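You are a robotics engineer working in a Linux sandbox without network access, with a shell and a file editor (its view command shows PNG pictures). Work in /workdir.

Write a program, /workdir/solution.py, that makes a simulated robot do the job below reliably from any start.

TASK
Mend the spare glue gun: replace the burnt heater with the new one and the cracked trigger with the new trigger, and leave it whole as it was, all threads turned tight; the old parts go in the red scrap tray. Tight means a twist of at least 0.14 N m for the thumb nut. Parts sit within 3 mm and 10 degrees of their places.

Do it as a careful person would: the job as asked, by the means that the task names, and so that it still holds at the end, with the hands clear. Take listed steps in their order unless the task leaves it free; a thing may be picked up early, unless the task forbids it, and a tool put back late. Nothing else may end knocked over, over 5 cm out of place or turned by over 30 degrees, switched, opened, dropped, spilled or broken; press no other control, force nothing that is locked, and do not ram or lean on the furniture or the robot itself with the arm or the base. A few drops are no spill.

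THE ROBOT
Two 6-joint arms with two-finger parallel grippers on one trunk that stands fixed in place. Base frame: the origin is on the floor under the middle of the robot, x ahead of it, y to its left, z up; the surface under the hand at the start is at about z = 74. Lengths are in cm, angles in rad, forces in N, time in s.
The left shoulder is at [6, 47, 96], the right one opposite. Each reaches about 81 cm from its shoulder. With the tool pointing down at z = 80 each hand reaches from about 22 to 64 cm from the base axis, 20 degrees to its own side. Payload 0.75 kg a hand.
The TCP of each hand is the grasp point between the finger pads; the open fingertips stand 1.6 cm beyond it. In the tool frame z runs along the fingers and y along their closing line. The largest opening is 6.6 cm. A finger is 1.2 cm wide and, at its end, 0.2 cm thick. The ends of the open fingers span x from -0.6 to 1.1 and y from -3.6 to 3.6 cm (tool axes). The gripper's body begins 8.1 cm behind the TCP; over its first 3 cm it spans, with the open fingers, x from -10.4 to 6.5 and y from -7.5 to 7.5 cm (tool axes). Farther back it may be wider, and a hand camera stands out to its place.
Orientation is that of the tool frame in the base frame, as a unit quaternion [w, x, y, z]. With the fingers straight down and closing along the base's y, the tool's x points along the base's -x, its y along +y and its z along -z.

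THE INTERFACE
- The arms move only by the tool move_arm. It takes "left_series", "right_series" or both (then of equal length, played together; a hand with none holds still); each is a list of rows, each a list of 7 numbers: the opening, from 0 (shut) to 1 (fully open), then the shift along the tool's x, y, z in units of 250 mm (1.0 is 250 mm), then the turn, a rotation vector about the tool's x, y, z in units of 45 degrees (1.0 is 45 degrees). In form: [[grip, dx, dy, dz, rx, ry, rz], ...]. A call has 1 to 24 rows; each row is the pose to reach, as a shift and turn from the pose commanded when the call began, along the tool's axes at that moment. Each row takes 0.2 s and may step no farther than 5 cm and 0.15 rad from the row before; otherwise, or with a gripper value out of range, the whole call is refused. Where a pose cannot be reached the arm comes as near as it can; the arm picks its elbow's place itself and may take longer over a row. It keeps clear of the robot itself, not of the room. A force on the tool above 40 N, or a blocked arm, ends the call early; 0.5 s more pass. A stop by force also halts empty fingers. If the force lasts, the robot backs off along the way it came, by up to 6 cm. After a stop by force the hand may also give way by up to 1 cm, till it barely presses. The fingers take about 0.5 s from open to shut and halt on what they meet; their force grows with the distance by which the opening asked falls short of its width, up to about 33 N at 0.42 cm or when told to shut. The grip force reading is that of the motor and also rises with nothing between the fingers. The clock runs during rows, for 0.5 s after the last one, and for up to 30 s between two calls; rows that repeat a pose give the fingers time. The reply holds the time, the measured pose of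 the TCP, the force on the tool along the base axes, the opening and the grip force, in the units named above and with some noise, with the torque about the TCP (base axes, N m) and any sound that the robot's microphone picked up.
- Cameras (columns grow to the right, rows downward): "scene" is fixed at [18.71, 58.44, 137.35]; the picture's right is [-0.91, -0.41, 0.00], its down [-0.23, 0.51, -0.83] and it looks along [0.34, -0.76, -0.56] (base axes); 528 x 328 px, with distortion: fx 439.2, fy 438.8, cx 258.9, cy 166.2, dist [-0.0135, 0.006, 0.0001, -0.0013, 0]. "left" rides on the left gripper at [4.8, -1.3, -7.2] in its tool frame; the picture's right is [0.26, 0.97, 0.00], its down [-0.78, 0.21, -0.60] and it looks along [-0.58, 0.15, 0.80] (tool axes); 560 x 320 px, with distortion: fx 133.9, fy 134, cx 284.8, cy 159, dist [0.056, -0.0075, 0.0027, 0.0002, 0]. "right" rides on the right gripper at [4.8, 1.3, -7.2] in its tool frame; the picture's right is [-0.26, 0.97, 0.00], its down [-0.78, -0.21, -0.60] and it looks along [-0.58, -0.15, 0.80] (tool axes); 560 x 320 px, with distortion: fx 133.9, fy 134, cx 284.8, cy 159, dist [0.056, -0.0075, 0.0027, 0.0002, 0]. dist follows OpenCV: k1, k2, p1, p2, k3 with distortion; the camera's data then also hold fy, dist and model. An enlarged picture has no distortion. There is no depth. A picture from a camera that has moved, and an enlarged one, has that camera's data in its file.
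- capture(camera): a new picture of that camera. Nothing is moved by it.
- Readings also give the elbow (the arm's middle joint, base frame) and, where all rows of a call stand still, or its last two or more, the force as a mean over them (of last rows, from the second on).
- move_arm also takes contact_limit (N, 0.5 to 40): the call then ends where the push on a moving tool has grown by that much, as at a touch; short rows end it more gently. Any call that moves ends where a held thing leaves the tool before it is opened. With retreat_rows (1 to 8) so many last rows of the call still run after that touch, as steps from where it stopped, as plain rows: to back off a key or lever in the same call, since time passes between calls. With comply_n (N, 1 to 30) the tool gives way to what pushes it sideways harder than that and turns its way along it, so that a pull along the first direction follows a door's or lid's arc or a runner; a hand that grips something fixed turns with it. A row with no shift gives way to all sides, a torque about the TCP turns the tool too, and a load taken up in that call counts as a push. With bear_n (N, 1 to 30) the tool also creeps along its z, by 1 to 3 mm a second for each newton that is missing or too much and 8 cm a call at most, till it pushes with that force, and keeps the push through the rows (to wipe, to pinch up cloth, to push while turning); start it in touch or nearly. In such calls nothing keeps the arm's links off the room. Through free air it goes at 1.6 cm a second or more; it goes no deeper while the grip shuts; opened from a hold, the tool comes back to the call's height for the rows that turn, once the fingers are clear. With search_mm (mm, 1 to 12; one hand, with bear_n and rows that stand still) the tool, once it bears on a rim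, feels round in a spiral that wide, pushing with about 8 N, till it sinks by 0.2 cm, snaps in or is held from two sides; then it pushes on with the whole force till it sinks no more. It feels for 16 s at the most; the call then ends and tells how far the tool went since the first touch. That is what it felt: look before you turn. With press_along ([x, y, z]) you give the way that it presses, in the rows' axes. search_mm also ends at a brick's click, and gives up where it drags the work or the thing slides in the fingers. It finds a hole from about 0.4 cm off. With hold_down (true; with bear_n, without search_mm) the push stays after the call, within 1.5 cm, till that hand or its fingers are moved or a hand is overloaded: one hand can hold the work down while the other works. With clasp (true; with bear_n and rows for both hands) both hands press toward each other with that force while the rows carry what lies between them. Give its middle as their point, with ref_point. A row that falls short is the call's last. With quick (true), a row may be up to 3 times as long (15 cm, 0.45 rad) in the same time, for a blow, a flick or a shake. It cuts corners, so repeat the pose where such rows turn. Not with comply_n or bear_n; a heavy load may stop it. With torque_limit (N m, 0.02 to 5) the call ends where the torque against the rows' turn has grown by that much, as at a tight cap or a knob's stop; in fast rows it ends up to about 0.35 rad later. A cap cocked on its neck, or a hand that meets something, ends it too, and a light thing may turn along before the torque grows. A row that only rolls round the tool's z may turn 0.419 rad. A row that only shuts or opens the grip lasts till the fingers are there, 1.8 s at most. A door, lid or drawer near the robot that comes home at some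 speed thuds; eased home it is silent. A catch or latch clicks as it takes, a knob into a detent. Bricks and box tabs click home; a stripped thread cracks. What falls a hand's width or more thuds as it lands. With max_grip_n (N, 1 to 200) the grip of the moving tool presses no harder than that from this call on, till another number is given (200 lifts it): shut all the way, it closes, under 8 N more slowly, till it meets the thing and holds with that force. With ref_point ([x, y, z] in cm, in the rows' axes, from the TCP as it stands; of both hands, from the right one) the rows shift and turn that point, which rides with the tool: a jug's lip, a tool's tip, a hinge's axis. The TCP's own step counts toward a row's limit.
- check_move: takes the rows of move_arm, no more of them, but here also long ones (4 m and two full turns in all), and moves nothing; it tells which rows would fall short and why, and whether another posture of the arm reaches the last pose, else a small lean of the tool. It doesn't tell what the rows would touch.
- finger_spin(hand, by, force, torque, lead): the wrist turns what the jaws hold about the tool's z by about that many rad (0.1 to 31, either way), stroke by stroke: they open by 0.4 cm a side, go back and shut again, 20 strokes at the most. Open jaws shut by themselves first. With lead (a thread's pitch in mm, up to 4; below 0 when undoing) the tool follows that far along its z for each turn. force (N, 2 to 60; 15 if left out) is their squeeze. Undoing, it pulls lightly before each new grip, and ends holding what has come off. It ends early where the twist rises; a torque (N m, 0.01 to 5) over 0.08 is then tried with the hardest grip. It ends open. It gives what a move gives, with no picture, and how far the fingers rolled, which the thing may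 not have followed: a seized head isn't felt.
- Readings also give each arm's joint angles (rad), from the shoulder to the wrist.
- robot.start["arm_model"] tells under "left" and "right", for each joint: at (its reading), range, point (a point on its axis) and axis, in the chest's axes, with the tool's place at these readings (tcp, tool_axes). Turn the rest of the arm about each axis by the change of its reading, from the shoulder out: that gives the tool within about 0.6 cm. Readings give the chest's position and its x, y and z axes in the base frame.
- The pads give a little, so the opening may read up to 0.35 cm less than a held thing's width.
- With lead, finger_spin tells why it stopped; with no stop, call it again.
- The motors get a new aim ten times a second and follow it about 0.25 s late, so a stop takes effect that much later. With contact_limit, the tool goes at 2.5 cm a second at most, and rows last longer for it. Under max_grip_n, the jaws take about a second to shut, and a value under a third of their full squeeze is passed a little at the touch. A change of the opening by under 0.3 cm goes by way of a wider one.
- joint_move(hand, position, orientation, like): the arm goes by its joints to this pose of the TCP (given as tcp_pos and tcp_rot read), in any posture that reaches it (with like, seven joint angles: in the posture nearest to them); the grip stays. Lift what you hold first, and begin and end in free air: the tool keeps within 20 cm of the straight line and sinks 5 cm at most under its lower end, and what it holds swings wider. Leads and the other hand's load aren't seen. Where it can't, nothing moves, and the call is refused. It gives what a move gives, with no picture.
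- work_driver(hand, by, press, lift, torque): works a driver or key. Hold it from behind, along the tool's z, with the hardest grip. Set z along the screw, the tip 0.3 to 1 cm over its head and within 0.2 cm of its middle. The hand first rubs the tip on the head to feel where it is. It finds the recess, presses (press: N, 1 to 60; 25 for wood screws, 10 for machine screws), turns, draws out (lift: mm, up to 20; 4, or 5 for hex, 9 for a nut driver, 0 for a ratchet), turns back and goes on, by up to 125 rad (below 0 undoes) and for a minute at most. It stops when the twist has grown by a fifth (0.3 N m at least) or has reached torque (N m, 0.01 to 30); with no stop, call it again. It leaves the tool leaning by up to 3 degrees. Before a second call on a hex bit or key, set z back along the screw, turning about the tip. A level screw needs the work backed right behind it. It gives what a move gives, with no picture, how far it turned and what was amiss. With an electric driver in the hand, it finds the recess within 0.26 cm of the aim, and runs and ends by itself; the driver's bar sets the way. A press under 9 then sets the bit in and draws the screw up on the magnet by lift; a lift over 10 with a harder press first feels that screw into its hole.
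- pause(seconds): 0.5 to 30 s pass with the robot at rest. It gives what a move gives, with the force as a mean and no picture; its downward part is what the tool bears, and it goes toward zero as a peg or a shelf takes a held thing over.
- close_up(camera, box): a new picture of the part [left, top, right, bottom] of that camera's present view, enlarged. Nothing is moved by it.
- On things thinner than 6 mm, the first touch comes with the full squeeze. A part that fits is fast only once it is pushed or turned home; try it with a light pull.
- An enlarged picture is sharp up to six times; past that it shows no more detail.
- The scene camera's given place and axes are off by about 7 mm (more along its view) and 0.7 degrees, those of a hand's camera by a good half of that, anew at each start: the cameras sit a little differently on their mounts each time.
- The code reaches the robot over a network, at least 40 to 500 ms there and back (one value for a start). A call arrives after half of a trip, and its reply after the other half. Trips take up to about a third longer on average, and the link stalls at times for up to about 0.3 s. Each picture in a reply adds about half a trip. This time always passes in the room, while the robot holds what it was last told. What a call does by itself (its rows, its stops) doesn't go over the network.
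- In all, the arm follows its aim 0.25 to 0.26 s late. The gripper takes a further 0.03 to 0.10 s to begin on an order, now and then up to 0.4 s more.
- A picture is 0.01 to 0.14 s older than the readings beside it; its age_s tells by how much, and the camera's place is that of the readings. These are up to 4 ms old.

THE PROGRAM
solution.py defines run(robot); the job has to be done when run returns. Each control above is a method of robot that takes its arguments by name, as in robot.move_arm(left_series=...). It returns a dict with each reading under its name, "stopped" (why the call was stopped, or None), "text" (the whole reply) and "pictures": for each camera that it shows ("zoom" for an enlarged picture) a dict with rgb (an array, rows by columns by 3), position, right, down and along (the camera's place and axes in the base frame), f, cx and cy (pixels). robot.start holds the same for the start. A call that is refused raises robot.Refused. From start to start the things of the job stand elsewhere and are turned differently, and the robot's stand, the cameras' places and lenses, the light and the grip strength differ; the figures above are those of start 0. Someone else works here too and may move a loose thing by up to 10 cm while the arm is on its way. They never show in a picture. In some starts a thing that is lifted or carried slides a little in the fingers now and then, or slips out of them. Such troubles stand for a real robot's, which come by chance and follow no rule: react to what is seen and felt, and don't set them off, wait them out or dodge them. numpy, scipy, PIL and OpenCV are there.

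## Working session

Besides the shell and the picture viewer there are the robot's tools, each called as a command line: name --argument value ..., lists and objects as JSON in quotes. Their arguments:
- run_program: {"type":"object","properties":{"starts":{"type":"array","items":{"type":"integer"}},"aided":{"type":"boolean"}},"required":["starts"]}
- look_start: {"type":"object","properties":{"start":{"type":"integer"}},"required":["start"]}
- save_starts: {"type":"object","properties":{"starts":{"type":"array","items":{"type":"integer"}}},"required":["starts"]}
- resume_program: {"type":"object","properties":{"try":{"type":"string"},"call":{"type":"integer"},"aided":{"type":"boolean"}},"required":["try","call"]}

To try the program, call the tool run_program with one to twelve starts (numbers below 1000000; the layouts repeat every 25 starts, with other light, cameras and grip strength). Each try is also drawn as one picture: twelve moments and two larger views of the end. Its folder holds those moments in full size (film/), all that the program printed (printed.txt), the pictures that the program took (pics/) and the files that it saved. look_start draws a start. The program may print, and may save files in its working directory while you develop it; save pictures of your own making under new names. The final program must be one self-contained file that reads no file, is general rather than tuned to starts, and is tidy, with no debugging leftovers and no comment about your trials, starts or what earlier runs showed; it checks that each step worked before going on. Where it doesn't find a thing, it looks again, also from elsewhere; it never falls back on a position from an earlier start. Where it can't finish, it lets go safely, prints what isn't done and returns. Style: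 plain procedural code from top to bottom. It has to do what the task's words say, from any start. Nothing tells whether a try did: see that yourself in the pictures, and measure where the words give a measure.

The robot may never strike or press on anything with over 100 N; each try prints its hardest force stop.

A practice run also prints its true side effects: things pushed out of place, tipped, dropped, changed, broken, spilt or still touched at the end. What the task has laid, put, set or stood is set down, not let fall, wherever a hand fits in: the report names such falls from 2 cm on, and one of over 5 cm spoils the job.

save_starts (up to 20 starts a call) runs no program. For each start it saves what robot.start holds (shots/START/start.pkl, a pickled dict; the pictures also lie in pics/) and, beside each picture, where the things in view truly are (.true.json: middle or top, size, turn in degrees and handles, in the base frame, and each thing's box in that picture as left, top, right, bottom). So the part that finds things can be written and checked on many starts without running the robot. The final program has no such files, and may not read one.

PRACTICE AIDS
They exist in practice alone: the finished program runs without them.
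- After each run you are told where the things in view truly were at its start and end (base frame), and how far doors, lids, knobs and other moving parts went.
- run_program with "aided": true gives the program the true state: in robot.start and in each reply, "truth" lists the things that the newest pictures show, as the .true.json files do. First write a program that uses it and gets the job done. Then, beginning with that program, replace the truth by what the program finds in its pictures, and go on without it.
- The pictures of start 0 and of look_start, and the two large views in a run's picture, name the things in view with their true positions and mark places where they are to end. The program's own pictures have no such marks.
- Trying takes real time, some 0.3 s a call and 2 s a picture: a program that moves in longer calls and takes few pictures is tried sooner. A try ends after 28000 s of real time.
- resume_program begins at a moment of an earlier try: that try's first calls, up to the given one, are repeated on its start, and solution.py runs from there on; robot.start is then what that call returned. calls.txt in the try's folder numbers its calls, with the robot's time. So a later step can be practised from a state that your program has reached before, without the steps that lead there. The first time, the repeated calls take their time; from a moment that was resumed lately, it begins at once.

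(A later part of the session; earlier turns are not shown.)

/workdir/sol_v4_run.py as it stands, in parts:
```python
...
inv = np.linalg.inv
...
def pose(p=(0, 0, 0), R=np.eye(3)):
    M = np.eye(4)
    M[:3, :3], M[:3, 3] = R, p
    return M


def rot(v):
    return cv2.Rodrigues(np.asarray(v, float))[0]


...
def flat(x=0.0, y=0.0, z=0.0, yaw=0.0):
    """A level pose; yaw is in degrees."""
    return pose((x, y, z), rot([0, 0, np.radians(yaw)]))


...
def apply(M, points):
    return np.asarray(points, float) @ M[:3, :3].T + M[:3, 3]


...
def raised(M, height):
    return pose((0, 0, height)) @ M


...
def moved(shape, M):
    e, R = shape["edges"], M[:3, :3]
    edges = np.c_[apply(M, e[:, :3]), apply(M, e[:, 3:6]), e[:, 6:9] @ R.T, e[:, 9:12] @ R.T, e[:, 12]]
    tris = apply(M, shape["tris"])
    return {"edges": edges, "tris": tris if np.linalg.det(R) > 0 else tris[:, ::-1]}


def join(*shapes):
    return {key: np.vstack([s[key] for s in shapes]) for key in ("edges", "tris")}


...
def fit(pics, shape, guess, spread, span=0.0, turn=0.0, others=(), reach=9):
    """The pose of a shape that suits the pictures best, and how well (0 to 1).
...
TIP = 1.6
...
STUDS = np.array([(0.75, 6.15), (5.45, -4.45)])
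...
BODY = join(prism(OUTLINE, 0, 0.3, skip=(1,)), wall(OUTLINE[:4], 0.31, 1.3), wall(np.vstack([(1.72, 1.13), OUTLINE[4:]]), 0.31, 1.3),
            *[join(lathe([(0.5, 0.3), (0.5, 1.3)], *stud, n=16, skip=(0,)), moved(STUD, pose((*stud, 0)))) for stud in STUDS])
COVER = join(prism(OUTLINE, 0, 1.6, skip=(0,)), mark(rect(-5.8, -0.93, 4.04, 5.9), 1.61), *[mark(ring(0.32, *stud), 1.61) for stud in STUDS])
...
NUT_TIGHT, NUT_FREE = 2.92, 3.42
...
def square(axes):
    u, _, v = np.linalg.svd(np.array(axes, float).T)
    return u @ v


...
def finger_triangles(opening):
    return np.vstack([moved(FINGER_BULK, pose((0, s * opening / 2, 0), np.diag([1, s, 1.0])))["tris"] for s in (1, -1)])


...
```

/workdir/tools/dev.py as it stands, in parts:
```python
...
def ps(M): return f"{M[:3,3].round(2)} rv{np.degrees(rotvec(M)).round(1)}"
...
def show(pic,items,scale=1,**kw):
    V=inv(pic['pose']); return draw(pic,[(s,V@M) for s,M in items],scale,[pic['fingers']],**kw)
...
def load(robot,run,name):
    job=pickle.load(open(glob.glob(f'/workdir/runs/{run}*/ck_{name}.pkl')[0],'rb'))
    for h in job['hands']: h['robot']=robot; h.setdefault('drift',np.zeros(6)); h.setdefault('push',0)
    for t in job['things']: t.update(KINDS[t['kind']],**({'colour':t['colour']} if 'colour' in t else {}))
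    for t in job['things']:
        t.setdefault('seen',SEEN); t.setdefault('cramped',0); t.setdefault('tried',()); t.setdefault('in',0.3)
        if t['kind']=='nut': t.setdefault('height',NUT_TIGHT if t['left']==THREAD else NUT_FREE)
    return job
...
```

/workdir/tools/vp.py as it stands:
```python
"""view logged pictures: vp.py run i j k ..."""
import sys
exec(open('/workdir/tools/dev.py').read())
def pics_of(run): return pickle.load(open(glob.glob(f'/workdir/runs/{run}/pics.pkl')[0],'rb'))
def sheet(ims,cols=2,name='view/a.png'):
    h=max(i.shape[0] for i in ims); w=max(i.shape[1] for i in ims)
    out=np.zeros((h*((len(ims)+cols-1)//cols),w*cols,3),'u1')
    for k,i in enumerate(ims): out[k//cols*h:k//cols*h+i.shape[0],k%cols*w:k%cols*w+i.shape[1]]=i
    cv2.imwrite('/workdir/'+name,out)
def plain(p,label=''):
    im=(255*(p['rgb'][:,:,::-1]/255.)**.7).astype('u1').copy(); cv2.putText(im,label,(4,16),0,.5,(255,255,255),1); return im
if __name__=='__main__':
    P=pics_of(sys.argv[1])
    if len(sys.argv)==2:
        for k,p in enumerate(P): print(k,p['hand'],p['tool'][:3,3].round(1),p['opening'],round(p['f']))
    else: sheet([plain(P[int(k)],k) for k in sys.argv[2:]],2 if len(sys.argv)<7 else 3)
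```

```bash
cd /workdir && cat src/f_carry.py
```

```text
# ---------------------------------------------------------------- planning a carry

LEANS = (0, 8, -8, 15, -15, 21, -21, 26, -26, 31, -31, 36, -36)
# By how much the fingers open wider than a thing, as a rule and where room is short; the tilt that tips a thing off its edge.
SPARE, NARROW = 1.3, 0.6
TOPPLE = 45
TRIES = 4
# How much room a grip leaves to the joints' ends and to other things: the usual share, and those to fall back on.
CARES = (1.0, 0.7, 0.3)


def grips_on(thing):
    """The poses that the tool may take on a thing, in the thing's axes, each with what speaks against it."""
    grips = []
    for number, yaw in enumerate(thing["headings"]):
        for lean in LEANS:
            tips = np.add(thing["grip"], (0, 0, 0.4 * abs(np.sin(np.radians(lean)))))
            grips.append((pose(tips, tool_down(yaw, lean, yaw)) @ pose((-PAD, 0, -TIP)), 1.5 * number if thing["kind"] == "trigger" else 0))
    return grips


def choose_grip(thing):
    """Gives a thing its usual grip or, each time that the fingers found no room, the next of its spare ones. Returns whether it is a spare."""
    kind = KINDS[thing["kind"]]
    grips = [{}] + kind.get("spares", [])
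    spare = grips[thing["cramped"] % len(grips)]
    thing.update({key: spare.get(key, kind[key]) for key in ("grip", "headings", "width")})
    return bool(spare)


def failed_twice(thing, hand, grip):
    """Whether a hand has twice tried in vain to take a thing with much the same grip."""
    return sum(name == hand["name"] and np.abs(other - grip)[:3, :3].max() < 0.15 for name, other in thing["tried"]) > 1


def cost_of(hand):
    return 1.5 * hand["resting"] + 1.5 * (not hand["trued"])


def obstacles(job, *but):
    return np.vstack([apply(thing["pose"], thing["dots"]) for thing in known(job, *but)] + job["blocked"])


def clearance(job, tool, width, opening, dots):
    """How far the fingers, between two openings, and the gripper's body stay from the dots and the bench."""
    x, y, z = apply(inv(tool), dots).T
    up, y = np.clip(TIP - z, 0, 5.6), np.abs(y)
    fingers = np.max([z - TIP, -0.16 - 0.36 * up - x, x - 0.84 - 0.2 * up, width / 2 - y, y - opening / 2 - 0.18 - 0.42 * up], 0)
    body = np.max([z + 8.1, -10.4 - x, x - 6.5, y - 7.5], 0)
    camera = np.max([z + 6.8, 2.5 - x, x - 7.2, y - 3.5], 0)
    corners = apply(tool, [(-10.4, 0, -8.1), (6.5, 7.5, -8.1), (6.5, -7.5, -8.1), (7.2, 0, -6.8)])
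    return min(fingers.min(), body.min() - 0.4, camera.min() - 0.4, corners[:, 2].min() - job["floor"] - 0.6)


def strain(hand, job, tool, width, dots, care):
    """What speaks against a hand's gripping at this pose; None if it can't."""
    lean = 180 - tilt_of(tool)
    room = min(margin(hand, tool), margin(hand, raised(tool, 4.5))) if lean < 52 else -1
    if room < 0.04 * (care - 1):
        return None
    gap = clearance(job, tool, width, width + (SPARE if care == 1 else NARROW), dots)
    if gap < 0.2 * care - 0.12:
        return None
    behind = apply(inv(job["gun"]["pose"]) @ tool, level(rect(-10.4, 7.2, -7.5, 7.5), -8.1))
    over_leaflet = np.maximum(behind[:, 1] - 0.7 * behind[:, 2] - 16, 0) * (np.abs(behind[:, 0]) < 30)
    stretched = max(1.05 - posture(hand, tool)[2] + hand["offsets"][2], 0)
    return (lean / 22) ** 2 + 5 * stretched ** 2 + 8 * max(0.08 - room, 0) + 2 * max(0.25 - gap, 0) + 2 * over_leaflet.max()


def holds_at(job, thing, M, choices, dots, care):
    """Those of the choices (cost, hand, grip) that work with the thing at pose M, cheapest first."""
    found = [(strain(hand, job, M @ grip, thing["width"], dots, care), cost, hand, grip) for cost, hand, grip in choices]
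    return sorted([(more + cost, hand, grip) for more, cost, hand, grip in found if more is not None], key=lambda hold: hold[0])


def free_places(job, thing, anchor, room, gap, near, step=2.0):
    """Places (cost, anchor, pose in its axes) within a room where the thing would lie a gap clear of all else, nearest first."""
    (x, y, z), half = room
    others = apply(inv(anchor["pose"]), obstacles(job, thing, *([anchor] if anchor["kind"] == "tray" else [])))
    tree, dots = cKDTree(others[:, :2]), thing["dots"][np.unique(np.round(thing["dots"][:, :2] / 0.8), axis=0, return_index=True)[1]]
    middle = np.r_[middle_of(thing, np.eye(4))[:2], 0]
    spots = np.array([(x + a * step, y + b * step, z) for a in range(-int(half[0] / step), int(half[0] / step) + 1)
                      for b in range(-int(half[1] / step), int(half[1] / step) + 1)])
    places = []
    for yaw in range(0, 360, 30):
        turned = flat(yaw=yaw) @ pose(-middle)
        points = spots[:, None] + apply(turned, dots)
        fits = (np.abs(points[..., :2] - (x, y)) < half).all((1, 2)) & (apply(anchor["pose"], points)[..., 0].min(1) > 24)
        gaps = tree.query(points[fits][..., :2], distance_upper_bound=gap + 1.5)[0].min(1, initial=gap + 1.5)
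        places += [(0.1 * norm(apply(anchor["pose"], spot)[:2] - near[:2]) + 0.5 * (gap + 1.5 - g), anchor, pose(spot) @ turned)
                   for spot, g in zip(spots[fits], gaps) if g > gap]
    return sorted(places, key=lambda place: place[0])


def on_board(job, thing, near):
    return free_places(job, thing, job["gun"], BOARD_ROOM, 2.4, near)


def best_place(job, thing, holds, places, dots, care, onward=None):
    """The cheapest (cost, hand, grip, place) among the holds and the places, or None. onward: choices of which one has to work there too."""
    best = None
    for number, place in enumerate(places):
        M = place[1]["pose"] @ place[2]
        if best is not None and holds[0][0] + place[0] >= best[0] - 0.3:
            break
        useful = [hold for hold in holds if distance(hold[1], M[:3, 3]) < 75 and (best is None or hold[0] + place[0] < best[0])]
        thorough = number < 12 or number % 37 == 0
        there = holds_at(job, thing, M, useful if thorough else useful[:4], dots, care)
        next_holds = [(0,)] if onward is None or not there else holds_at(job, thing, M, onward[:10], dots, care)
        if there and next_holds:
            cost = there[0][0] + place[0] + next_holds[0][0] - (onward[0][0] if onward else 0)
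            if best is None or cost < best[0]:
                best = (cost, *there[0][1:], place)
    return best


def plan(job, thing, places):
    """The hand, the grip and the place for the thing's next carry, and whether that is one of the places or a stop on the way."""
    dots = obstacles(job, thing)
    choices = [(cost + cost_of(hand), hand, grip) for hand in job["hands"] for grip, cost in grips_on(thing)]
    holder = [hand for hand in job["hands"] if hand["holds"] is thing]
    for care in CARES:
        open_to = [choice for choice in choices if care == CARES[-1] or not failed_twice(thing, *choice[1:])]
        holds = [(0, holder[0], inv(thing["held"]))] if holder else holds_at(job, thing, thing["pose"], open_to, dots, care)
        if not holds:
            continue
        best = best_place(job, thing, holds, places, dots, care)
        if best:
            return (*best[1:], True)
        for _, anchor, seat in places[::len(places) // 40 + 1]:
            onward = holds_at(job, thing, anchor["pose"] @ seat, choices, dots, care)
            near = (thing["pose"][:3, 3] + (anchor["pose"] @ seat)[:3, 3]) / 2
            best = onward and best_place(job, thing, holds, on_board(job, thing, near), dots, care, onward)
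            if best:
                return (*best[1:], False)
    thing["cramped"] += not holder
    raise Setback("the hands can't take the %s to its place" % thing["name"])


# ---------------------------------------------------------------- picking up and putting down

IN_PLACE = (0.3, 0.3, 0.05, 0.1, 0.1, 0.5)
IN_SEAT = (0.15, 0.15, 0.015, 0.2, 0.2, 3)
LYING = (0.5, 0.5, 0.05, 0.3, 0.3, 5)
AT_ANY_HEIGHT = (0.5, 0.5, 0.4, 0.3, 0.3, 5)
NUDGES = [(0, 0), (0, 0), (0.1, 0), (-0.1, 0), (0, 0.1), (0, -0.1), (0.2, 0), (-0.2, 0)]


def view_of(hand, *items):
    """A close picture of things (thing, pose), large ones only as far as they lie near the fingertips."""
    tips = apply(hand["at"], (0, 0, TIP))
    points = np.vstack([apply(M, thing["dots"][::5]) for thing, M in items])
    return close_view(hand, np.vstack([points[norm((points - tips)[:, :2], axis=1) < 8], around(tips - (0, 0, 1), 2.5)]))


def see_gun(job, pic):
    """Corrects the gun's pose. Returns whether it was seen."""
    gun = job["gun"]
    (shape, others), guess = outside_of(job, gun), levelled(gun, gun["pose"])
    M, score = fit([pic], shape, guess, IN_PLACE, 0.4, 1, others)
    if score < SEEN:
        M, score = max((M, score), fit([pic], shape, guess, IN_PLACE, 2.0, 8, others), key=lambda t: t[1])
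    if score > FAINT:
        shift(job, gun, M)
    print("   gun", ps(job["gun"]["pose"]), round(score, 2))  # DEV
    return score > FAINT


def see_thing(hand, job, thing):
    """Corrects the pose of a thing that lies under the hand. Returns whether it was seen there."""
    gun = job["gun"]
    pic = view_of(hand, (thing, thing["pose"]), *[(gun, gun["pose"])] * (thing["on"] is gun))
    if thing["on"] is gun and not see_gun(job, pic):
        return False
    shape, others = outside_of(job, thing)
    if tilt_of(thing["pose"]) > LEVEL:
        frame = pose(middle_of(thing))
        M, score = fit([pic], moved(shape, inv(frame) @ thing["pose"]), frame, (0.5, 0.5, 0.03, 3, 3, 5), 0.8, 6, others)
        thing["pose"] = M @ inv(frame) @ thing["pose"]
        print("   see askew", ps(thing["pose"]), round(score, 2))  # DEV
        return score > 0.8 * thing["seen"]
    if thing["on"] is gun:
        M, score = fit([pic], shape, thing["pose"], IN_SEAT, others=others)
    else:
        M, score = fit([pic], shape, thing["pose"], LYING, 0.8, 6, others)
    level_pose, level_score = fit([pic], shape, M, AT_ANY_HEIGHT, others=others, reach=16)
    loose, loose_score = fit([pic], shape, M, ANYHOW, others=others, reach=16)
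    print("   see", thing["name"], ps(inv(gun["pose"]) @ M), round(score, 2), "level", (inv(M) @ level_pose)[:3, 3].round(2), round(level_score, 2), "loose", ps(inv(M) @ loose), round(loose_score, 2))  # DEV
    if level_score > score + 0.08:
        M, score = level_pose, level_score
    if loose_score > score + 0.12 and (tilt_of(inv(M) @ loose) > 7 or score < thing["seen"]):
        M, score = loose, loose_score
    if score > thing["seen"]:
        shift(job, thing, M)
    return score > thing["seen"]


def see_load(hand, job, pic):
    """Corrects where the held thing sits in the fingers, if it shows. It can slide and swing between the pads, but hardly otherwise."""
    thing = hand["holds"]
    shape, others = outside_of(job, thing)
    guess, pads = pic["tool"] @ thing["held"], pic["tool"] @ pose((PAD, 0, TIP - 0.4))
    M, score = fit([pic], shape, guess, (0.15, 0.15, 0.02, 0.4, 0.4, 2), others=others)
    shape, play_in_pads = moved(shape, inv(pads) @ guess), (0.5, 0.2, 0.3, 1, 8, 3)
    tries = [fit([pic], shape, pads, play_in_pads, others=others, reach=20)]
    if max(score, tries[0][1]) < 0.9 * thing["best score"]:
        tries += [fit([pic], shape, pads @ pose((0, 0, slide), rot([0, np.radians(swing), 0])), play_in_pads, 1.0, 4, others, 20)
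                  for swing in (-25, -12, 0, 12, 25) for slide in (0, 0.5)]
    loose, loose_score = max(tries, key=lambda t: t[1])
    print("   load", ps(inv(guess) @ M), round(score, 2), "loose", ps(inv(pads) @ loose), round(loose_score, 2))  # DEV
    if loose_score > score + 0.08:
        M, score = loose @ inv(pads) @ guess, loose_score
    if score > 0.8 * thing["seen"]:
        thing["held"], thing["pose"], thing["best score"] = inv(pic["tool"]) @ M, M, max(score, 0.6)


def take_hold(hand, thing):
    """Notes that the shut fingers have a thing between them."""
    if not thing["width"] - 0.5 < hand["opening"] < thing["width"] + 0.3:
        raise Setback("the fingers didn't close on the %s" % thing["name"])
    thing["held"], thing["best score"] = inv(hand["at"]) @ thing["pose"], 0.6
    hand["holds"], thing["on"] = thing, None


def lift_out(hand, entry):
    """Lifts the load straight up and gently, till it is clear of its seat."""
    start = hand["at"]
    for height in np.arange(0.4, entry + 1.6, 0.5):
        glide(hand, raised(start, height), free=False, straight=True)
        if hand["at"][2, 3] > start[2, 3] + entry + 0.2:
            return
    raise Setback("the %s sticks in its seat" % hand["holds"]["name"])


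def opening_for(job, tool, width, dots):
    """How wide to open the fingers for a thing of some width, so that they don't spread against the dots."""
    return width + next((spare for spare in (SPARE, 0.95) if clearance(job, tool, width, width + spare, dots) > 0.07), NARROW)


def pick(hand, job, thing, grip, opening=None):
    top = apply(thing["pose"], thing["dots"])[:, 2].max()
    entry = thing["entry"] if thing["on"] is job["gun"] else 0
    rise(hand, job)
    ask_opening(hand, opening or opening_for(job, thing["pose"] @ grip, thing["width"], obstacles(job, thing)))
    travel(hand, at_height(hand, thing["pose"] @ grip, job["floor"] + CARRY + 0.4))
    glide(hand, at_height(hand, thing["pose"] @ grip, top + 1.2))
    if not see_thing(hand, job, thing):
        thing["lost"] = True
        raise Setback("the %s isn't where it was" % thing["name"])
    tool = thing["pose"] @ grip
    settle(hand, at_height(hand, tool, top + 0.5), 0.15, 0.35, 3)
    glide(hand, raised(tool, 0.15), straight=True)
    if not settle(hand, tool, 0.1, 0.13, 5) and not settle(hand, tool, 0.25, 0.25, 2):
        thing["cramped"] += thing["on"] is None and hand["push"] > TOUCH
        raise Setback("the fingers don't get round the %s" % thing["name"])
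    miss = (hand["at"] - tool)[:3, 3]  # DEV
    set_opening(hand, 0, max_grip_n=job["squeeze"])
    print("   gripped", thing["name"], hand["opening"], miss.round(2), (hand["at"] - tool)[:3, 3].round(2), hand["joints"].round(2))  # DEV
    if abs(miss_of(hand, tool)[1]) > 0.45:
        raise Setback("the fingers closed too high or too low on the %s" % thing["name"])
    thing["pose"] = pose(-(inv(hand["at"]) @ tool)[1, 3] * hand["at"][:3, 1]) @ thing["pose"]
    if tilt_of(thing["pose"]) > ASKEW:
        thing["width"] = min(thing["width"], max(hand["opening"], KINDS[thing["kind"]]["width"]))
    take_hold(hand, thing)
    if entry:
        lift_out(hand, entry)
    rise(hand, job, CARRY)


def lower(hand, goal, height):
    """Lowers the load from a height over its goal till it bears on something. Returns how far above the goal that is."""
    trace = [(hand["at"] - raised(goal, height))[:3, 3].round(2)]  # DEV
    while height > -0.9:
        height -= 0.4
        glide(hand, raised(goal, height), free=False, straight=True)
        trace.append(((hand["at"] - goal)[:3, 3].round(2).tolist(), hand["push"]))  # DEV
        if miss_of(hand, goal)[1] > height + 0.15 and hand["push"] > TOUCH:
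            break
    print("   lower", *trace)  # DEV
    return miss_of(hand, goal)[1]


def open_up(hand, job, width):
    """Opens the fingers from a thing of some width, but not so far that they spread against the gun's walls."""
    gun = job["gun"]
    opening = opening_for(job, raised(hand["at"], -0.15), width, np.zeros((1, 3)) if gun["lost"] else apply(gun["pose"], gun["dots"]))
    set_opening(hand, opening)
    if hand["opening"] < min(opening, FULL_OPENING) - 0.22:
        set_opening(hand, hand["opening"] - 0.35)


def let_go(hand, job, place):
    """Opens the fingers, lifts them clear and looks whether the thing lies at its place."""
    thing, (_, anchor, seat) = hand["holds"], place
    hand["holds"], thing["pose"], thing["cramped"], thing["tried"] = None, anchor["pose"] @ seat, 0, ()
    thing["on"] = anchor if seat[2, 3] > 0.1 else None
    open_up(hand, job, thing["width"])
    glide(hand, at_height(hand, hand["at"], apply(thing["pose"], thing["dots"])[:, 2].max() + 1.2), straight=True)
    if not see_thing(hand, job, thing):
        thing["lost"] = True
        raise Setback("the %s doesn't lie where it was put" % thing["name"])


def tool_for(hand, job, place):
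    """The tool's pose with which the held thing is at a place."""
    thing = hand["holds"]
    tool = place[1]["pose"] @ place[2] @ inv(thing["held"])
    if strain(hand, job, tool, thing["width"], obstacles(job, thing), -0.2) is None:
        raise Setback("the %s has shifted in the fingers" % thing["name"])
    return tool


def set_down(hand, job, thing, place):
    """Sets the held thing down on the board or in the tray."""
    _, anchor, seat = place
    travel(hand, at_height(hand, tool_for(hand, job, place), job["floor"] + CARRY))
    see_load(hand, job, view_of(hand, (thing, thing["pose"])))
    if anchor["kind"] == "tray":
        if refit(job, [close_view(hand, apply(anchor["pose"], anchor["dots"][::20]))], anchor, LYING, 1.0, 4) < SEEN:
            anchor["lost"] = True
            raise Setback("the tray isn't where it was")
    goal = tool_for(hand, job, place)
    for height in (2.2, 0.6):
        glide(hand, raised(goal, height), straight=True)
        if hand["push"] > TOUCH:
            break
    if lower(hand, goal, height) > (1.0 if anchor["kind"] == "tray" else 0.55):
        if anchor["kind"] == "tray":
            anchor["lost"] = True
        else:
            job["blocked"].append(apply(anchor["pose"] @ seat, thing["dots"]))
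        raise Setback("something lies where the %s was to go" % thing["name"])
    let_go(hand, job, place)


def aside(hand, job, tool):
    """A pose near the given one from which the camera sees past the load to the most of the gun."""
    gun, thing = job["gun"], hand["holds"]

    def sight(M):
        pic = {**hand["lens"], "f": 400.0, "fy": 400.0, "cx": 1000, "cy": 1000, "rgb": np.zeros((2000, 2000, 1), np.uint8), "dist": np.zeros(5)}
        V = inv(M @ hand["mount"])
        blockers = [apply(V @ M, finger_triangles(hand["opening"])), apply(V @ M @ thing["held"], thing["shape"]["tris"])]
        return len(edge_samples(pic, gun["shape"], V @ gun["pose"], blockers)[0]) * (margin(hand, M) > 0)

    return max([pose(6 * heading(way)) @ tool for way in range(0, 360, 45)], key=sight)


def look_at_seat(hand, job, with_gun=True):
    """Corrects where the load sits in the fingers and where the gun lies under it."""
    gun, thing = job["gun"], hand["holds"]
    pic = view_of(hand, (thing, thing["pose"]), (gun, gun["pose"]))
    see_load(hand, job, pic)
    if with_gun and not see_gun(job, pic):
        raise Setback("the gun doesn't show under the %s" % thing["name"])


def fit_in(hand, job, thing, place):
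    """Lowers the held thing into its seat in the gun; where it lands on the rim, looks again and tries a little to the side.

    A shallow seat is told from its rim by a touch beside it."""
    entry, hides_gun, nudges, heights = thing["entry"], thing["kind"] == "cover", list(NUDGES), []
    above = at_height(hand, raised(tool_for(hand, job, place), entry + 0.6), job["floor"] + CARRY + 0.8 * hides_gun)
    if hides_gun:
        rise(hand, job, CARRY + 0.8)
    travel(hand, aside(hand, job, above) if hides_gun else above)
    look_at_seat(hand, job)
    if hides_gun:
        move(hand, at_height(hand, tool_for(hand, job, place), job["floor"] + CARRY + 0.8), 1.5)
    glide(hand, at_height(hand, raised(tool_for(hand, job, place), entry + 0.6), job["floor"] + CARRY - 0.2))
    while nudges:
        settle(hand, raised(tool_for(hand, job, place), entry + 0.5), 0.15, 0.25, 2)
        look_at_seat(hand, job, not hides_gun)
        goal = tool_for(hand, job, place)
        goal = pose(goal[:3, :2] @ nudges.pop(0) * (1, 1, 0)) @ goal
        settle(hand, raised(goal, entry + 0.25), 0.05, 0.2, 6)
        height, enough = lower(hand, goal, entry + 0.25), min(0.3, max([thing["in"]] + [earlier - 0.22 for earlier in heights]))
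        if height > enough:
            aim_joints(hand, hand["joints"], np.zeros(6), False)
            height = min(height, miss_of(hand, goal)[1])
        as_deep_as_ever = len(heights) > 4 and height < min(0.2, min(heights) + 0.05)
        if as_deep_as_ever or height < enough or (thing["kind"] == "nut" and clings(hand, job, thing, hand["at"])):
            return let_go(hand, job, place)
        if height < 0.3 and not heights:
            nudges.insert(0, (0, 0.35))
        heights.append(height)
        if thing["kind"] != "nut":
            lift_out(hand, goal[2, 3] + entry - hand["at"][2, 3])
    raise Setback("the %s doesn't go into its seat" % thing["name"])


def rough_grips(thing):
    """For a thing that lies askew: grips across it with the pads upright, the width between them,
    and the pose over level ground in which to let it go so that it comes to lie flat."""
    M = thing["pose"]
    lengthwise = heading(min(thing["headings"], key=lambda yaw: abs(M[2, :3] @ heading(yaw))))
    along = M[:3, :3] @ lengthwise
    frame = flat(*apply(M, thing["grip"])[:2], 0, np.degrees(np.arctan2(along[1], along[0])))
    points = apply(inv(frame) @ M, thing["dots"])
    _, y, z = points[np.abs(points[:, 0]) < 0.7].T
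    flanks = min(z[y < y.min() + 0.15].max(), z[y > y.max() - 0.15].max())
    tips = np.array([0, (y.min() + y.max()) / 2, np.clip(flanks - 0.6, z.min() + 0.35, (z.min() + z.max()) / 2 + 0.1)])
    grips = [inv(M) @ frame @ pose(tips + (0, 0, 0.4 * abs(np.sin(np.radians(lean)))), tool_down(yaw, lean, 0)) @ pose((-PAD, 0, -TIP))
             for yaw in (0, 180) for lean in LEANS]
    roll = np.degrees(turn_between(np.cross(along, frame[:3, 1]), M[:3, 2], along))
    leaning = about(middle_of(thing, np.eye(4)), rot(lengthwise * np.radians(roll - TOPPLE * np.sign(roll) * (abs(roll) > 50))))
    return grips, np.ptp(y) + 0.1, raised(leaning, -apply(leaning, thing["dots"])[:, 2].min())


def rim_grips(job, nut):
    """The same for a nut, gripped across its rim: the tool swings it from upside down onto its rim, or from there past its balance."""
    middle, tilt, centre = middle_of(nut), tilt_of(nut["pose"]), pose(-middle_of(nut, np.eye(4)))
    way, swing = np.degrees(np.arctan2(*nut["pose"][1::-1, 2])), min(tilt, 55)
    if tilt > 150:
        way, tilt, swing = bearing(hand_for(job, middle), middle) + 180 + 50 * nut["cramped"], 180, 80
    lying, leaning = [pose(R=rot([0, np.radians(angle), 0])) @ centre for angle in (tilt, tilt - swing)]
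    nut["pose"], bottom = flat(*middle, way) @ lying, apply(lying, nut["dots"])[:, 2].min()
    grips = [inv(lying) @ pose((0, 0, max(bottom + 0.15 + 0.45 * abs(np.sin(np.radians(lean))), -0.4)), tool_down(yaw, lean, 0)) @ pose((-PAD, 0, -TIP))
             for yaw in (0, 180) for lean in LEANS + (-40, -44)]
    return grips, KINDS["nut"]["width"], raised(leaning, -apply(leaning, nut["dots"])[:, 2].min())


def lay_flat(job, thing):
    """Takes up a thing that lies askew and lets it down on the board; one that stood on edge is tipped past its balance."""
    grips, thing["width"], leaning = rim_grips(job, thing) if thing["kind"] == "nut" else rough_grips(thing)
    dots, places = obstacles(job, thing), [(cost, anchor, seat @ leaning) for cost, anchor, seat in on_board(job, thing, thing["pose"][:3, 3])]
    choices, best = [(cost_of(hand), hand, grip) for hand in job["hands"] for grip in grips], None
    for care in CARES:
        holds = holds_at(job, thing, thing["pose"], choices, dots, care)
        best = best or holds and best_place(job, thing, holds, places, dots, care)
    if not best:
        thing["cramped"] += 1
        raise Setback("no hand gets a grip on the %s as it lies" % thing["name"])
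    _, hand, grip, (_, anchor, seat) = best
    print("  lay flat", thing["name"], hand["name"], thing["width"], ps(thing["pose"] @ grip), ps(anchor["pose"] @ seat @ grip))  # DEV
    take_turn(hand, job)
    pick(hand, job, thing, grip, thing["width"] + NARROW)
    goal = anchor["pose"] @ seat @ inv(thing["held"])
    travel(hand, at_height(hand, goal, job["floor"] + CARRY))
    glide(hand, raised(goal, 1.8), straight=True)
    lower(hand, goal, 1.8)
    glide(hand, raised(hand["at"], 0.1), free=False)
    hand["holds"], thing["lost"], thing["cramped"], thing["tried"] = None, True, 0, ()
    set_opening(hand, hand["opening"] + NARROW + 0.1)
    move(hand, hand["at"] @ pose((0, 0, -3)), 1.0)


def sits_at(thing, place):
    """Whether a thing lies as it would at a place, give or take the play of its seat. In the tray it may lie anyhow."""
    if place[1]["kind"] == "tray":
        points = apply(inv(place[1]["pose"]) @ thing["pose"], thing["dots"])
        return np.abs(points[:, :2]).max() < 6.3 and points[:, 2].min() < 0.9
    D = inv(place[1]["pose"] @ place[2]) @ thing["pose"]
    off = middle_of(thing, D) - middle_of(thing, np.eye(4))
    return norm(off[:2]) < 0.3 and off[2] < 0.3 and tilt_of(D) < 7 and (abs(yaw_of(D)) < 7 or thing["kind"] == "nut")


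def bring(job, thing, places):
    """Takes a thing to one of the places that places() lists, by way of a stop on the board if need be."""
    for _ in range(3 * TRIES):
        try:
            if thing["lost"]:
                find(job, thing)
                if any(sits_at(thing, place) for place in places()[:1] if thing["kind"] == "nut" or place[1]["kind"] == "tray"):
                    return
            held = any(hand["holds"] is thing for hand in job["hands"])
            if tilt_of(thing["pose"]) > ASKEW and not held:
                lay_flat(job, thing)
                continue
            spare = choose_grip(thing)
            hand, grip, place, arrives = plan(job, thing, on_board(job, thing, thing["pose"][:3, 3]) if spare else places())
            print("  plan", thing["name"], hand["name"], ps(thing["pose"] @ grip), ps(place[1]["pose"] @ place[2]), arrives, spare, job_clock(job))  # DEV
            take_turn(hand, job)
            if not held:
                thing["tried"] += ((hand["name"], grip),)
                pick(hand, job, thing, grip)
            rise(hand, job, CARRY)
            snug = place[1] is job["gun"] and place[2][2, 3] > 0.1
            (fit_in if snug else set_down)(hand, job, thing, place)
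            if snug and not sits_at(thing, place):
                raise Setback("the %s doesn't sit right" % thing["name"])
            if arrives and not spare:
                return
        except Setback as setback:
            print("Again:", setback)
            free_hands(job)
    raise Trouble("the %s didn't get to its place" % thing["name"])
```

```bash
cd /workdir && cat src/h_job.py
```

```text
# ---------------------------------------------------------------- the job

def new_job(robot):
    job = {"hands": [new_hand(robot, "left"), new_hand(robot, "right")], "things": [], "overviews": {}, "blocked": [],
           "floor": BENCH + BOARD, "squeeze": 15}
    job["gun"] = new_thing(job, "glue gun", "body")
    return job


def seats_for(job, thing, seat):
    return [(0, job["gun"], seat @ flat(yaw=turn)) for turn in thing["turns"]]


def park(job, thing):
    near = apply(job["gun"]["pose"], (-4, -12, 0) if thing["kind"] == "cover" else (10, 2, 0))
    bring(job, thing, lambda: on_board(job, thing, near))


def scrap(job, thing, tray):
    def places():
        if tray["lost"]:
            find(job, tray)
        inside = free_places(job, thing, tray, TRAY_ROOM, 0.7, thing["pose"][:3, 3], 0.7)
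        return sorted([(cost * 0.2 - 0.6 * norm(middle_of(thing, seat)[:2]), anchor, seat) for cost, anchor, seat in inside], key=lambda place: place[0])

    bring(job, thing, places)


def link_seat(job, trigger, feeder):
    """The link's pose in the gun, with its eyes on the pins of the trigger and the feeder as they stand."""
    a, b = apply(inv(job["gun"]["pose"]), [apply(trigger["pose"], (*TRIGGER_PIN, 1.8)), apply(feeder["pose"], (0, 0, 1.8))])
    return flat(*(a + b)[:2] / 2, SEATS["link"][2, 3], np.degrees(np.arctan2(*(b - a)[1::-1])))


def free_hands(job):
    """Opens and lifts the hands that are at work and hold nothing."""
    for hand in job["hands"]:
        if not hand["resting"] and hand["holds"] is None:
            if hand["sent grip"] == 0:
                open_up(hand, job, max(hand["opening"], 1.0))
            rise(hand, job)


def repeat(step, job, *things):
    """Does a step, beginning it anew after a setback."""
    for _ in range(TRIES):
        try:
            return step(job, *things)
        except Setback as setback:
            print("Again:", setback)
            last = setback
            free_hands(job)
    raise Trouble(str(last))


def put_in(job, thing):
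    bring(job, thing, lambda: seats_for(job, thing, SEATS[thing["kind"]]))


def take_off(job, nut):
    if on_stud(job, nut):
        undo(job, nut)
    park(job, nut)


def put_link(job, link, trigger, feeder):
    for hand in job["hands"]:
        if not hand["resting"] and hand["holds"] is None:
            see_thing(hand, job, feeder)
    bring(job, link, lambda: seats_for(job, link, link_seat(job, trigger, feeder)))


def stand_back(job):
    """Sets down what a hand still holds and takes both hands out of the way."""
    for hand in job["hands"]:
        if hand["holds"]:
            try:
                park(job, hand["holds"])
            except Trouble:
                if hand["holds"]:
                    move(hand, raised(hand["at"], job["floor"] - lowest(hand, hand["at"])), contact_limit=6)
                    hand["holds"] = None
    free_hands(job)
    for hand in job["hands"]:
        rest(hand, job)


def steps_for(job):
    """The things of the job, and what is to be done with them once the gun is found."""
    gun = job["gun"]
    cover, link, feeder = [new_thing(job, name, name, gun) for name in ("cover", "link", "feeder")]
    old_heater = new_thing(job, "burnt heater", "heater", gun, colour="dark", spot=(-0.5, 0, 1.6), area=13)
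    old_trigger = new_thing(job, "cracked trigger", "trigger", gun, colour=None)
    nuts = [new_thing(job, name, "nut", gun, flat(*stud, NUT_TIGHT), stud=stud, height=NUT_TIGHT, left=THREAD)
            for name, stud in zip(("upper nut", "lower nut"), STUDS)]
    tray, heater, trigger = new_thing(job, "scrap tray", "tray"), new_thing(job, "new heater", "heater"), new_thing(job, "new trigger", "trigger")
    return [*[("find", find, thing) for thing in (tray, heater, trigger)],
            *[("take off", take_off, nut) for nut in nuts],
            ("take off", park, cover), ("take off", park, link),
            ("scrap", scrap, old_heater, tray), ("scrap", scrap, old_trigger, tray),
            ("put in", put_in, heater), ("put in", put_in, trigger),
            ("put back", put_link, link, trigger, feeder), ("put back", put_in, cover),
            *[("do up", do_up, nut) for nut in nuts]]


def run(robot):
    job = new_job(robot)
    steps = [("find", find, job["gun"]), ("mend", None, job["gun"])]
    try:
        repeat(find, job, job["gun"])
        steps = steps_for(job)
        while steps:
            repeat(steps[0][1], job, *steps[0][2:])
            steps.pop(0)
            dev_step(job, steps)  # DEV
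    except (Trouble, Setback, robot.Refused) as trouble:
        print("Stopped: %s." % trouble)
    try:
        stand_back(job)
    except (Trouble, Setback, robot.Refused) as trouble:
        print("The hands aren't clear: %s." % trouble)
    print("Not done: " + ", ".join("%s the %s" % (verb, thing["name"]) for verb, _, thing, *_ in steps) if steps else "The glue gun is mended.")
```

```bash
cd /workdir && cat > /tmp/a288.py <<'E'
__name__='t'; exec(open('/workdir/tools/vp.py').read())
from PIL import Image
def loadpic(run,n,opening=3.3,side=-1):
    j=json.load(open(f'/workdir/runs/{run}/pics/{n}_zoom.json'))
    pic={'rgb':np.array(Image.open(f'/workdir/runs/{run}/pics/{n}_zoom.png').convert('RGB')),'f':j['f'],'cx':j['cx'],'cy':j['cy']}
    pic['pose']=pose(j['position'],square([j['right'],j['down'],j['along']]))
    mount=pose((4.8,-1.3*side,-7.2),square([[0.26*side,0.97,0],[-0.78,0.21*side,-0.6],[-0.58,0.15*side,0.8]]))
    pic['tool']=pic['pose']@inv(mount)
    pic['fingers']=apply(inv(mount),finger_triangles(opening))
    return pic
SH=join(BODY,moved(COVER,pose((0,0,1.3))))
E
cat > /tmp/b.py <<'E'
exec(open('/tmp/a288.py').read())
run='052_start288'
G0=flat(43.25,-0.75,75.2,-90)
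ims=[]
for n in "015 064 072 192 194 196 198 200 202".split():
    p=loadpic(run,n,6.6 if n not in('072',) else 3.3)
    best=max([fit([p],SH,raised(G0,z),(1,1,1,5,5,3),3.5,6,reach=16) for z in (-1,0,1)],key=lambda t:t[1])
    best=fit([p],SH,best[0],(1,1,1,5,5,3),0.4,1)
    print(n,ps(best[0]),round(best[1],2),p['tool'][:3,3].round(1))
    ims.append(show(p,[(SH,best[0])]))
sheet(ims,3)
E
python3 /tmp/b.py
```

```text
015 [42.7  -2.09 74.25] rv[ -2.9  -4.6 -87.8] 0.84 [41.4 -4.4 89.4]
064 [44.2   0.31 73.81] rv[  7.4  -5.4 -94.8] 0.7 [54.3  5.7 84.5]
072 [43.85 -1.03 74.52] rv[ -2.4  -2.9 -87.2] 0.67 [48.9 -2.  81.6]
192 [44.17 -1.29 74.92] rv[ -5.7   0.2 -86.7] 0.78 [49.1 -2.3 83. ]
194 [44.01 -1.44 75.02] rv[ -6.3  -0.1 -87.2] 0.81 [49.3 -2.4 92.6]
196 [44.09 -1.36 74.9 ] rv[ -6.    0.3 -86.9] 0.78 [51.  -4.1 82.9]
198 [43.81 -1.56 74.92] rv[ -6.6   0.5 -86.9] 0.86 [53.  -6.3 92.6]
200 [44.11 -1.34 74.91] rv[ -6.1   0.3 -86.9] 0.77 [50.8 -4.  83. ]
202 [44.01 -1.37 74.88] rv[ -5.4  -0.3 -87.4] 0.8 [43.3 -3.8 92.9]
```

View /workdir/view/a.png

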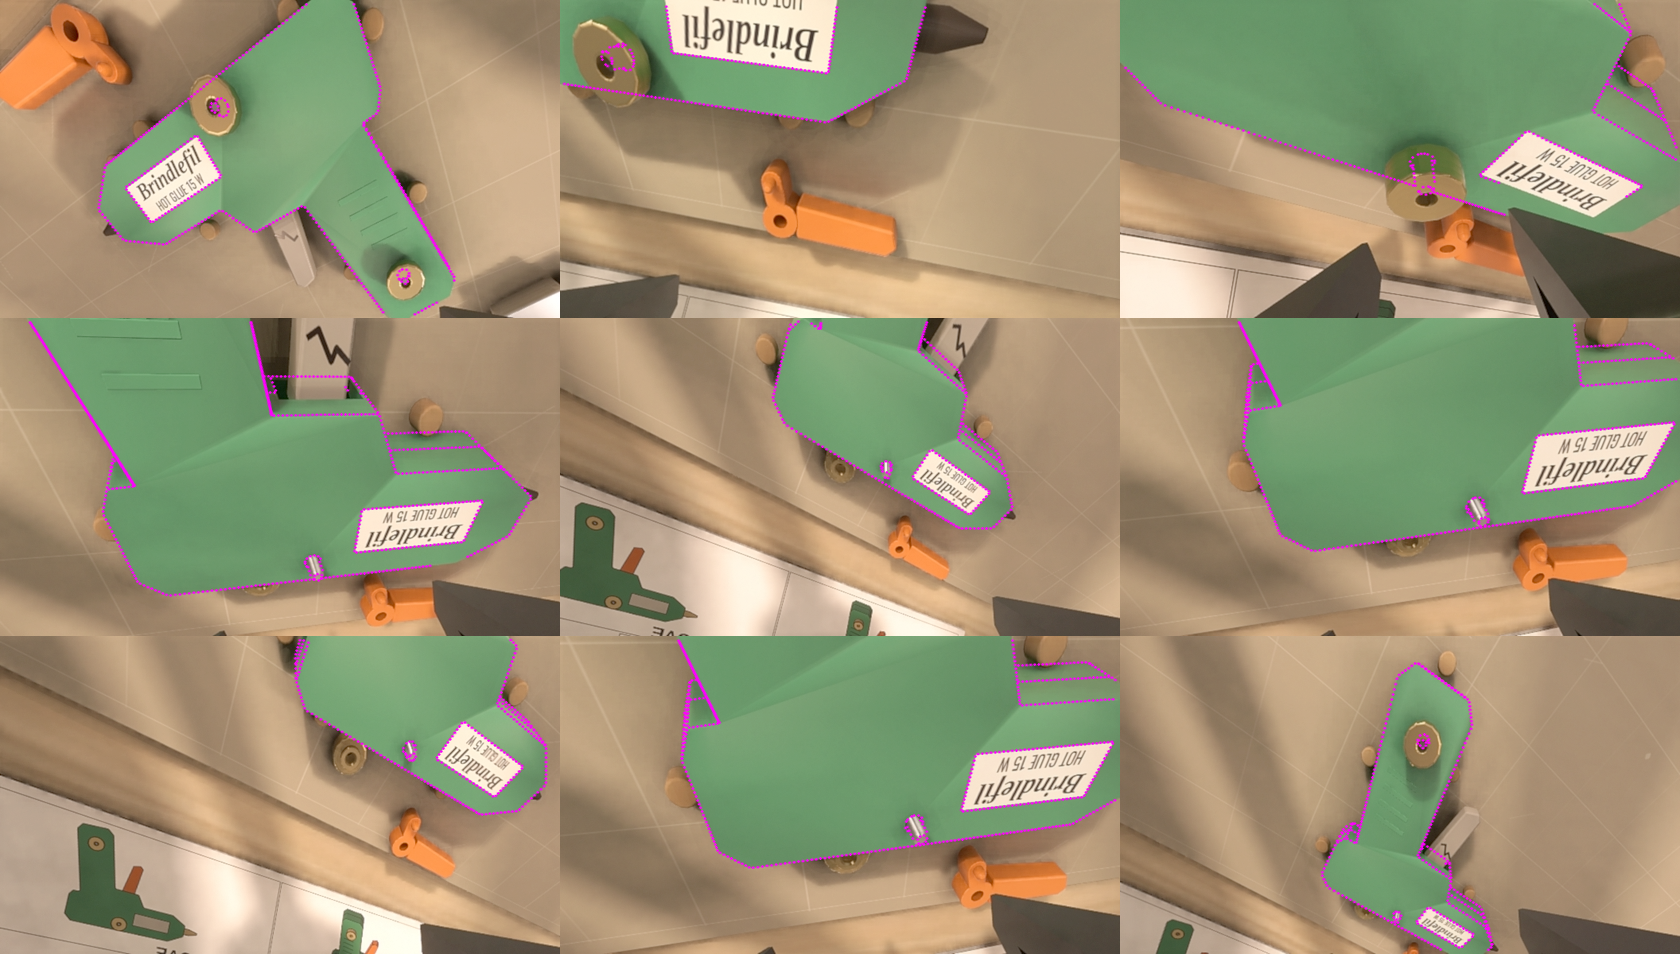

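```bash
cd /workdir && cat > /tmp/b.py <<'E'
exec(open('/tmp/a288.py').read())
run='052_start288'
G0=flat(43.85,-1.03,74.52,-87)@pose(R=rot(np.radians([0,0,0])))
ims=[]
seat=flat(*STUDS[0],NUT_FREE)
for n in "072 073 078 082 087 091 098 103 108 113 118 123 128 132 137 142 147 151 156 161 165 169 174 177 179 184".split():
    p=loadpic(run,n,3.3 if n not in('174','177','179') else 1.9)
    best=max([fit([p],SH,raised(G0,z),(1,1,1,5,5,3),2,4,reach=16) for z in (-.5,0,.5,1)],key=lambda t:t[1])
    best=fit([p],SH,best[0],(1,1,1,5,5,3),0.4,1)
    print(n,ps(best[0]),round(best[1],2),'stud',(best[0]@seat)[:3,3].round(2),'tips',apply(p['tool'],(0,0,TIP)).round(2))
    if n in '078 098 128 147 161 169 174 177 179'.split(): ims.append(show(p,[(SH,best[0])]))
sheet(ims,3)
E
python3 /tmp/b.py
```

```text
072 [43.85 -1.04 74.53] rv[ -2.4  -2.9 -87.2] 0.67 stud [50.   -1.29 78.01] tips [49.44 -1.51 80.14]
073 [43.82 -1.03 74.46] rv[ -2.5  -2.9 -87.2] 0.66 stud [49.98 -1.27 77.94] tips [49.39 -1.51 80.  ]
078 [44.69 -1.75 75.02] rv[ -1.7  -4.  -88.7] 0.71 stud [50.76 -2.14 78.63] tips [50.18 -1.91 79.05]
082 [44.66 -1.78 75.03] rv[ -1.7  -4.  -89. ] 0.72 stud [50.73 -2.2  78.64] tips [50.05 -2.05 79.36]
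087 [44.68 -1.77 75.03] rv[ -1.8  -3.8 -88.3] 0.72 stud [50.77 -2.12 78.63] tips [50.3  -2.13 79.04]
091 [44.73 -1.81 75.05] rv[ -1.8  -4.  -88.6] 0.74 stud [50.8  -2.19 78.65] tips [50.38 -2.15 79.42]
098 [44.64 -1.82 75.03] rv[ -1.8  -4.  -88.6] 0.74 stud [50.71 -2.2  78.64] tips [50.38 -1.93 79.2 ]
103 [44.63 -1.8  75.03] rv[ -1.7  -4.  -88.7] 0.75 stud [50.7  -2.2  78.64] tips [50.28 -2.08 79.32]
108 [44.64 -1.83 75.01] rv[ -1.7  -4.  -88.6] 0.74 stud [50.71 -2.21 78.62] tips [50.3  -2.07 79.25]
113 [44.69 -1.85 75.03] rv[ -1.7  -4.  -88.6] 0.77 stud [50.76 -2.23 78.64] tips [50.26 -2.18 79.6 ]
118 [44.75 -1.81 75.04] rv[ -1.7  -4.  -88.6] 0.76 stud [50.82 -2.19 78.65] tips [50.49 -2.04 79.57]
123 [44.71 -1.84 75.04] rv[ -1.7  -4.  -88.5] 0.77 stud [50.78 -2.21 78.66] tips [50.48 -1.97 79.71]
128 [44.64 -1.82 75.02] rv[ -1.7  -4.  -88.7] 0.77 stud [50.71 -2.21 78.63] tips [50.46 -1.98 79.51]
132 [44.62 -1.83 75.05] rv[ -1.7  -4.  -88.6] 0.75 stud [50.69 -2.21 78.66] tips [50.37 -2.09 79.38]
137 [44.65 -1.84 75.04] rv[ -1.7  -4.  -88.5] 0.76 stud [50.72 -2.22 78.65] tips [50.32 -2.08 79.48]
142 [44.69 -1.82 75.03] rv[ -1.7  -4.  -88.6] 0.75 stud [50.76 -2.2  78.65] tips [50.14 -2.04 79.55]
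147 [44.64 -1.81 75.05] rv[ -1.7  -4.  -88.7] 0.77 stud [50.71 -2.2  78.67] tips [50.37 -1.97 79.63]
151 [44.64 -1.84 75.06] rv[ -1.7  -4.  -88.7] 0.77 stud [50.71 -2.23 78.67] tips [50.35 -2.15 79.65]
156 [44.66 -1.83 75.  ] rv[ -1.6  -4.  -88.8] 0.77 stud [50.73 -2.23 78.62] tips [50.31 -2.21 79.36]
161 [44.64 -1.82 75.03] rv[ -1.7  -4.  -88.5] 0.77 stud [50.72 -2.19 78.64] tips [50.3  -2.2  79.47]
165 [44.72 -1.81 75.01] rv[ -1.7  -4.  -88.4] 0.75 stud [50.79 -2.18 78.63] tips [50.33 -2.22 79.09]
169 [44.73 -1.76 75.02] rv[ -1.7  -3.9 -88.3] 0.76 stud [50.81 -2.11 78.63] tips [50.46 -2.2  79.26]
174 [42.91 -0.72 74.5 ] rv[ -1.7  -4.4 -85.9] 0.67 stud [48.98 -0.8  78.13] tips [49.13 -1.21 78.52]
177 [42.8  -0.88 74.61] rv[ -2.6  -2.  -86.7] 0.69 stud [49.   -1.09 78.01] tips [49.28 -1.6  79.14]
179 [42.77 -0.9  74.52] rv[ -2.6  -2.3 -86.6] 0.7 stud [48.96 -1.11 77.96] tips [49.24 -1.68 79.2 ]
184 [44.74 -1.79 75.02] rv[ -1.7  -4.  -89. ] 0.88 stud [50.81 -2.22 78.63] tips [50.21 -2.12 80.07]
```

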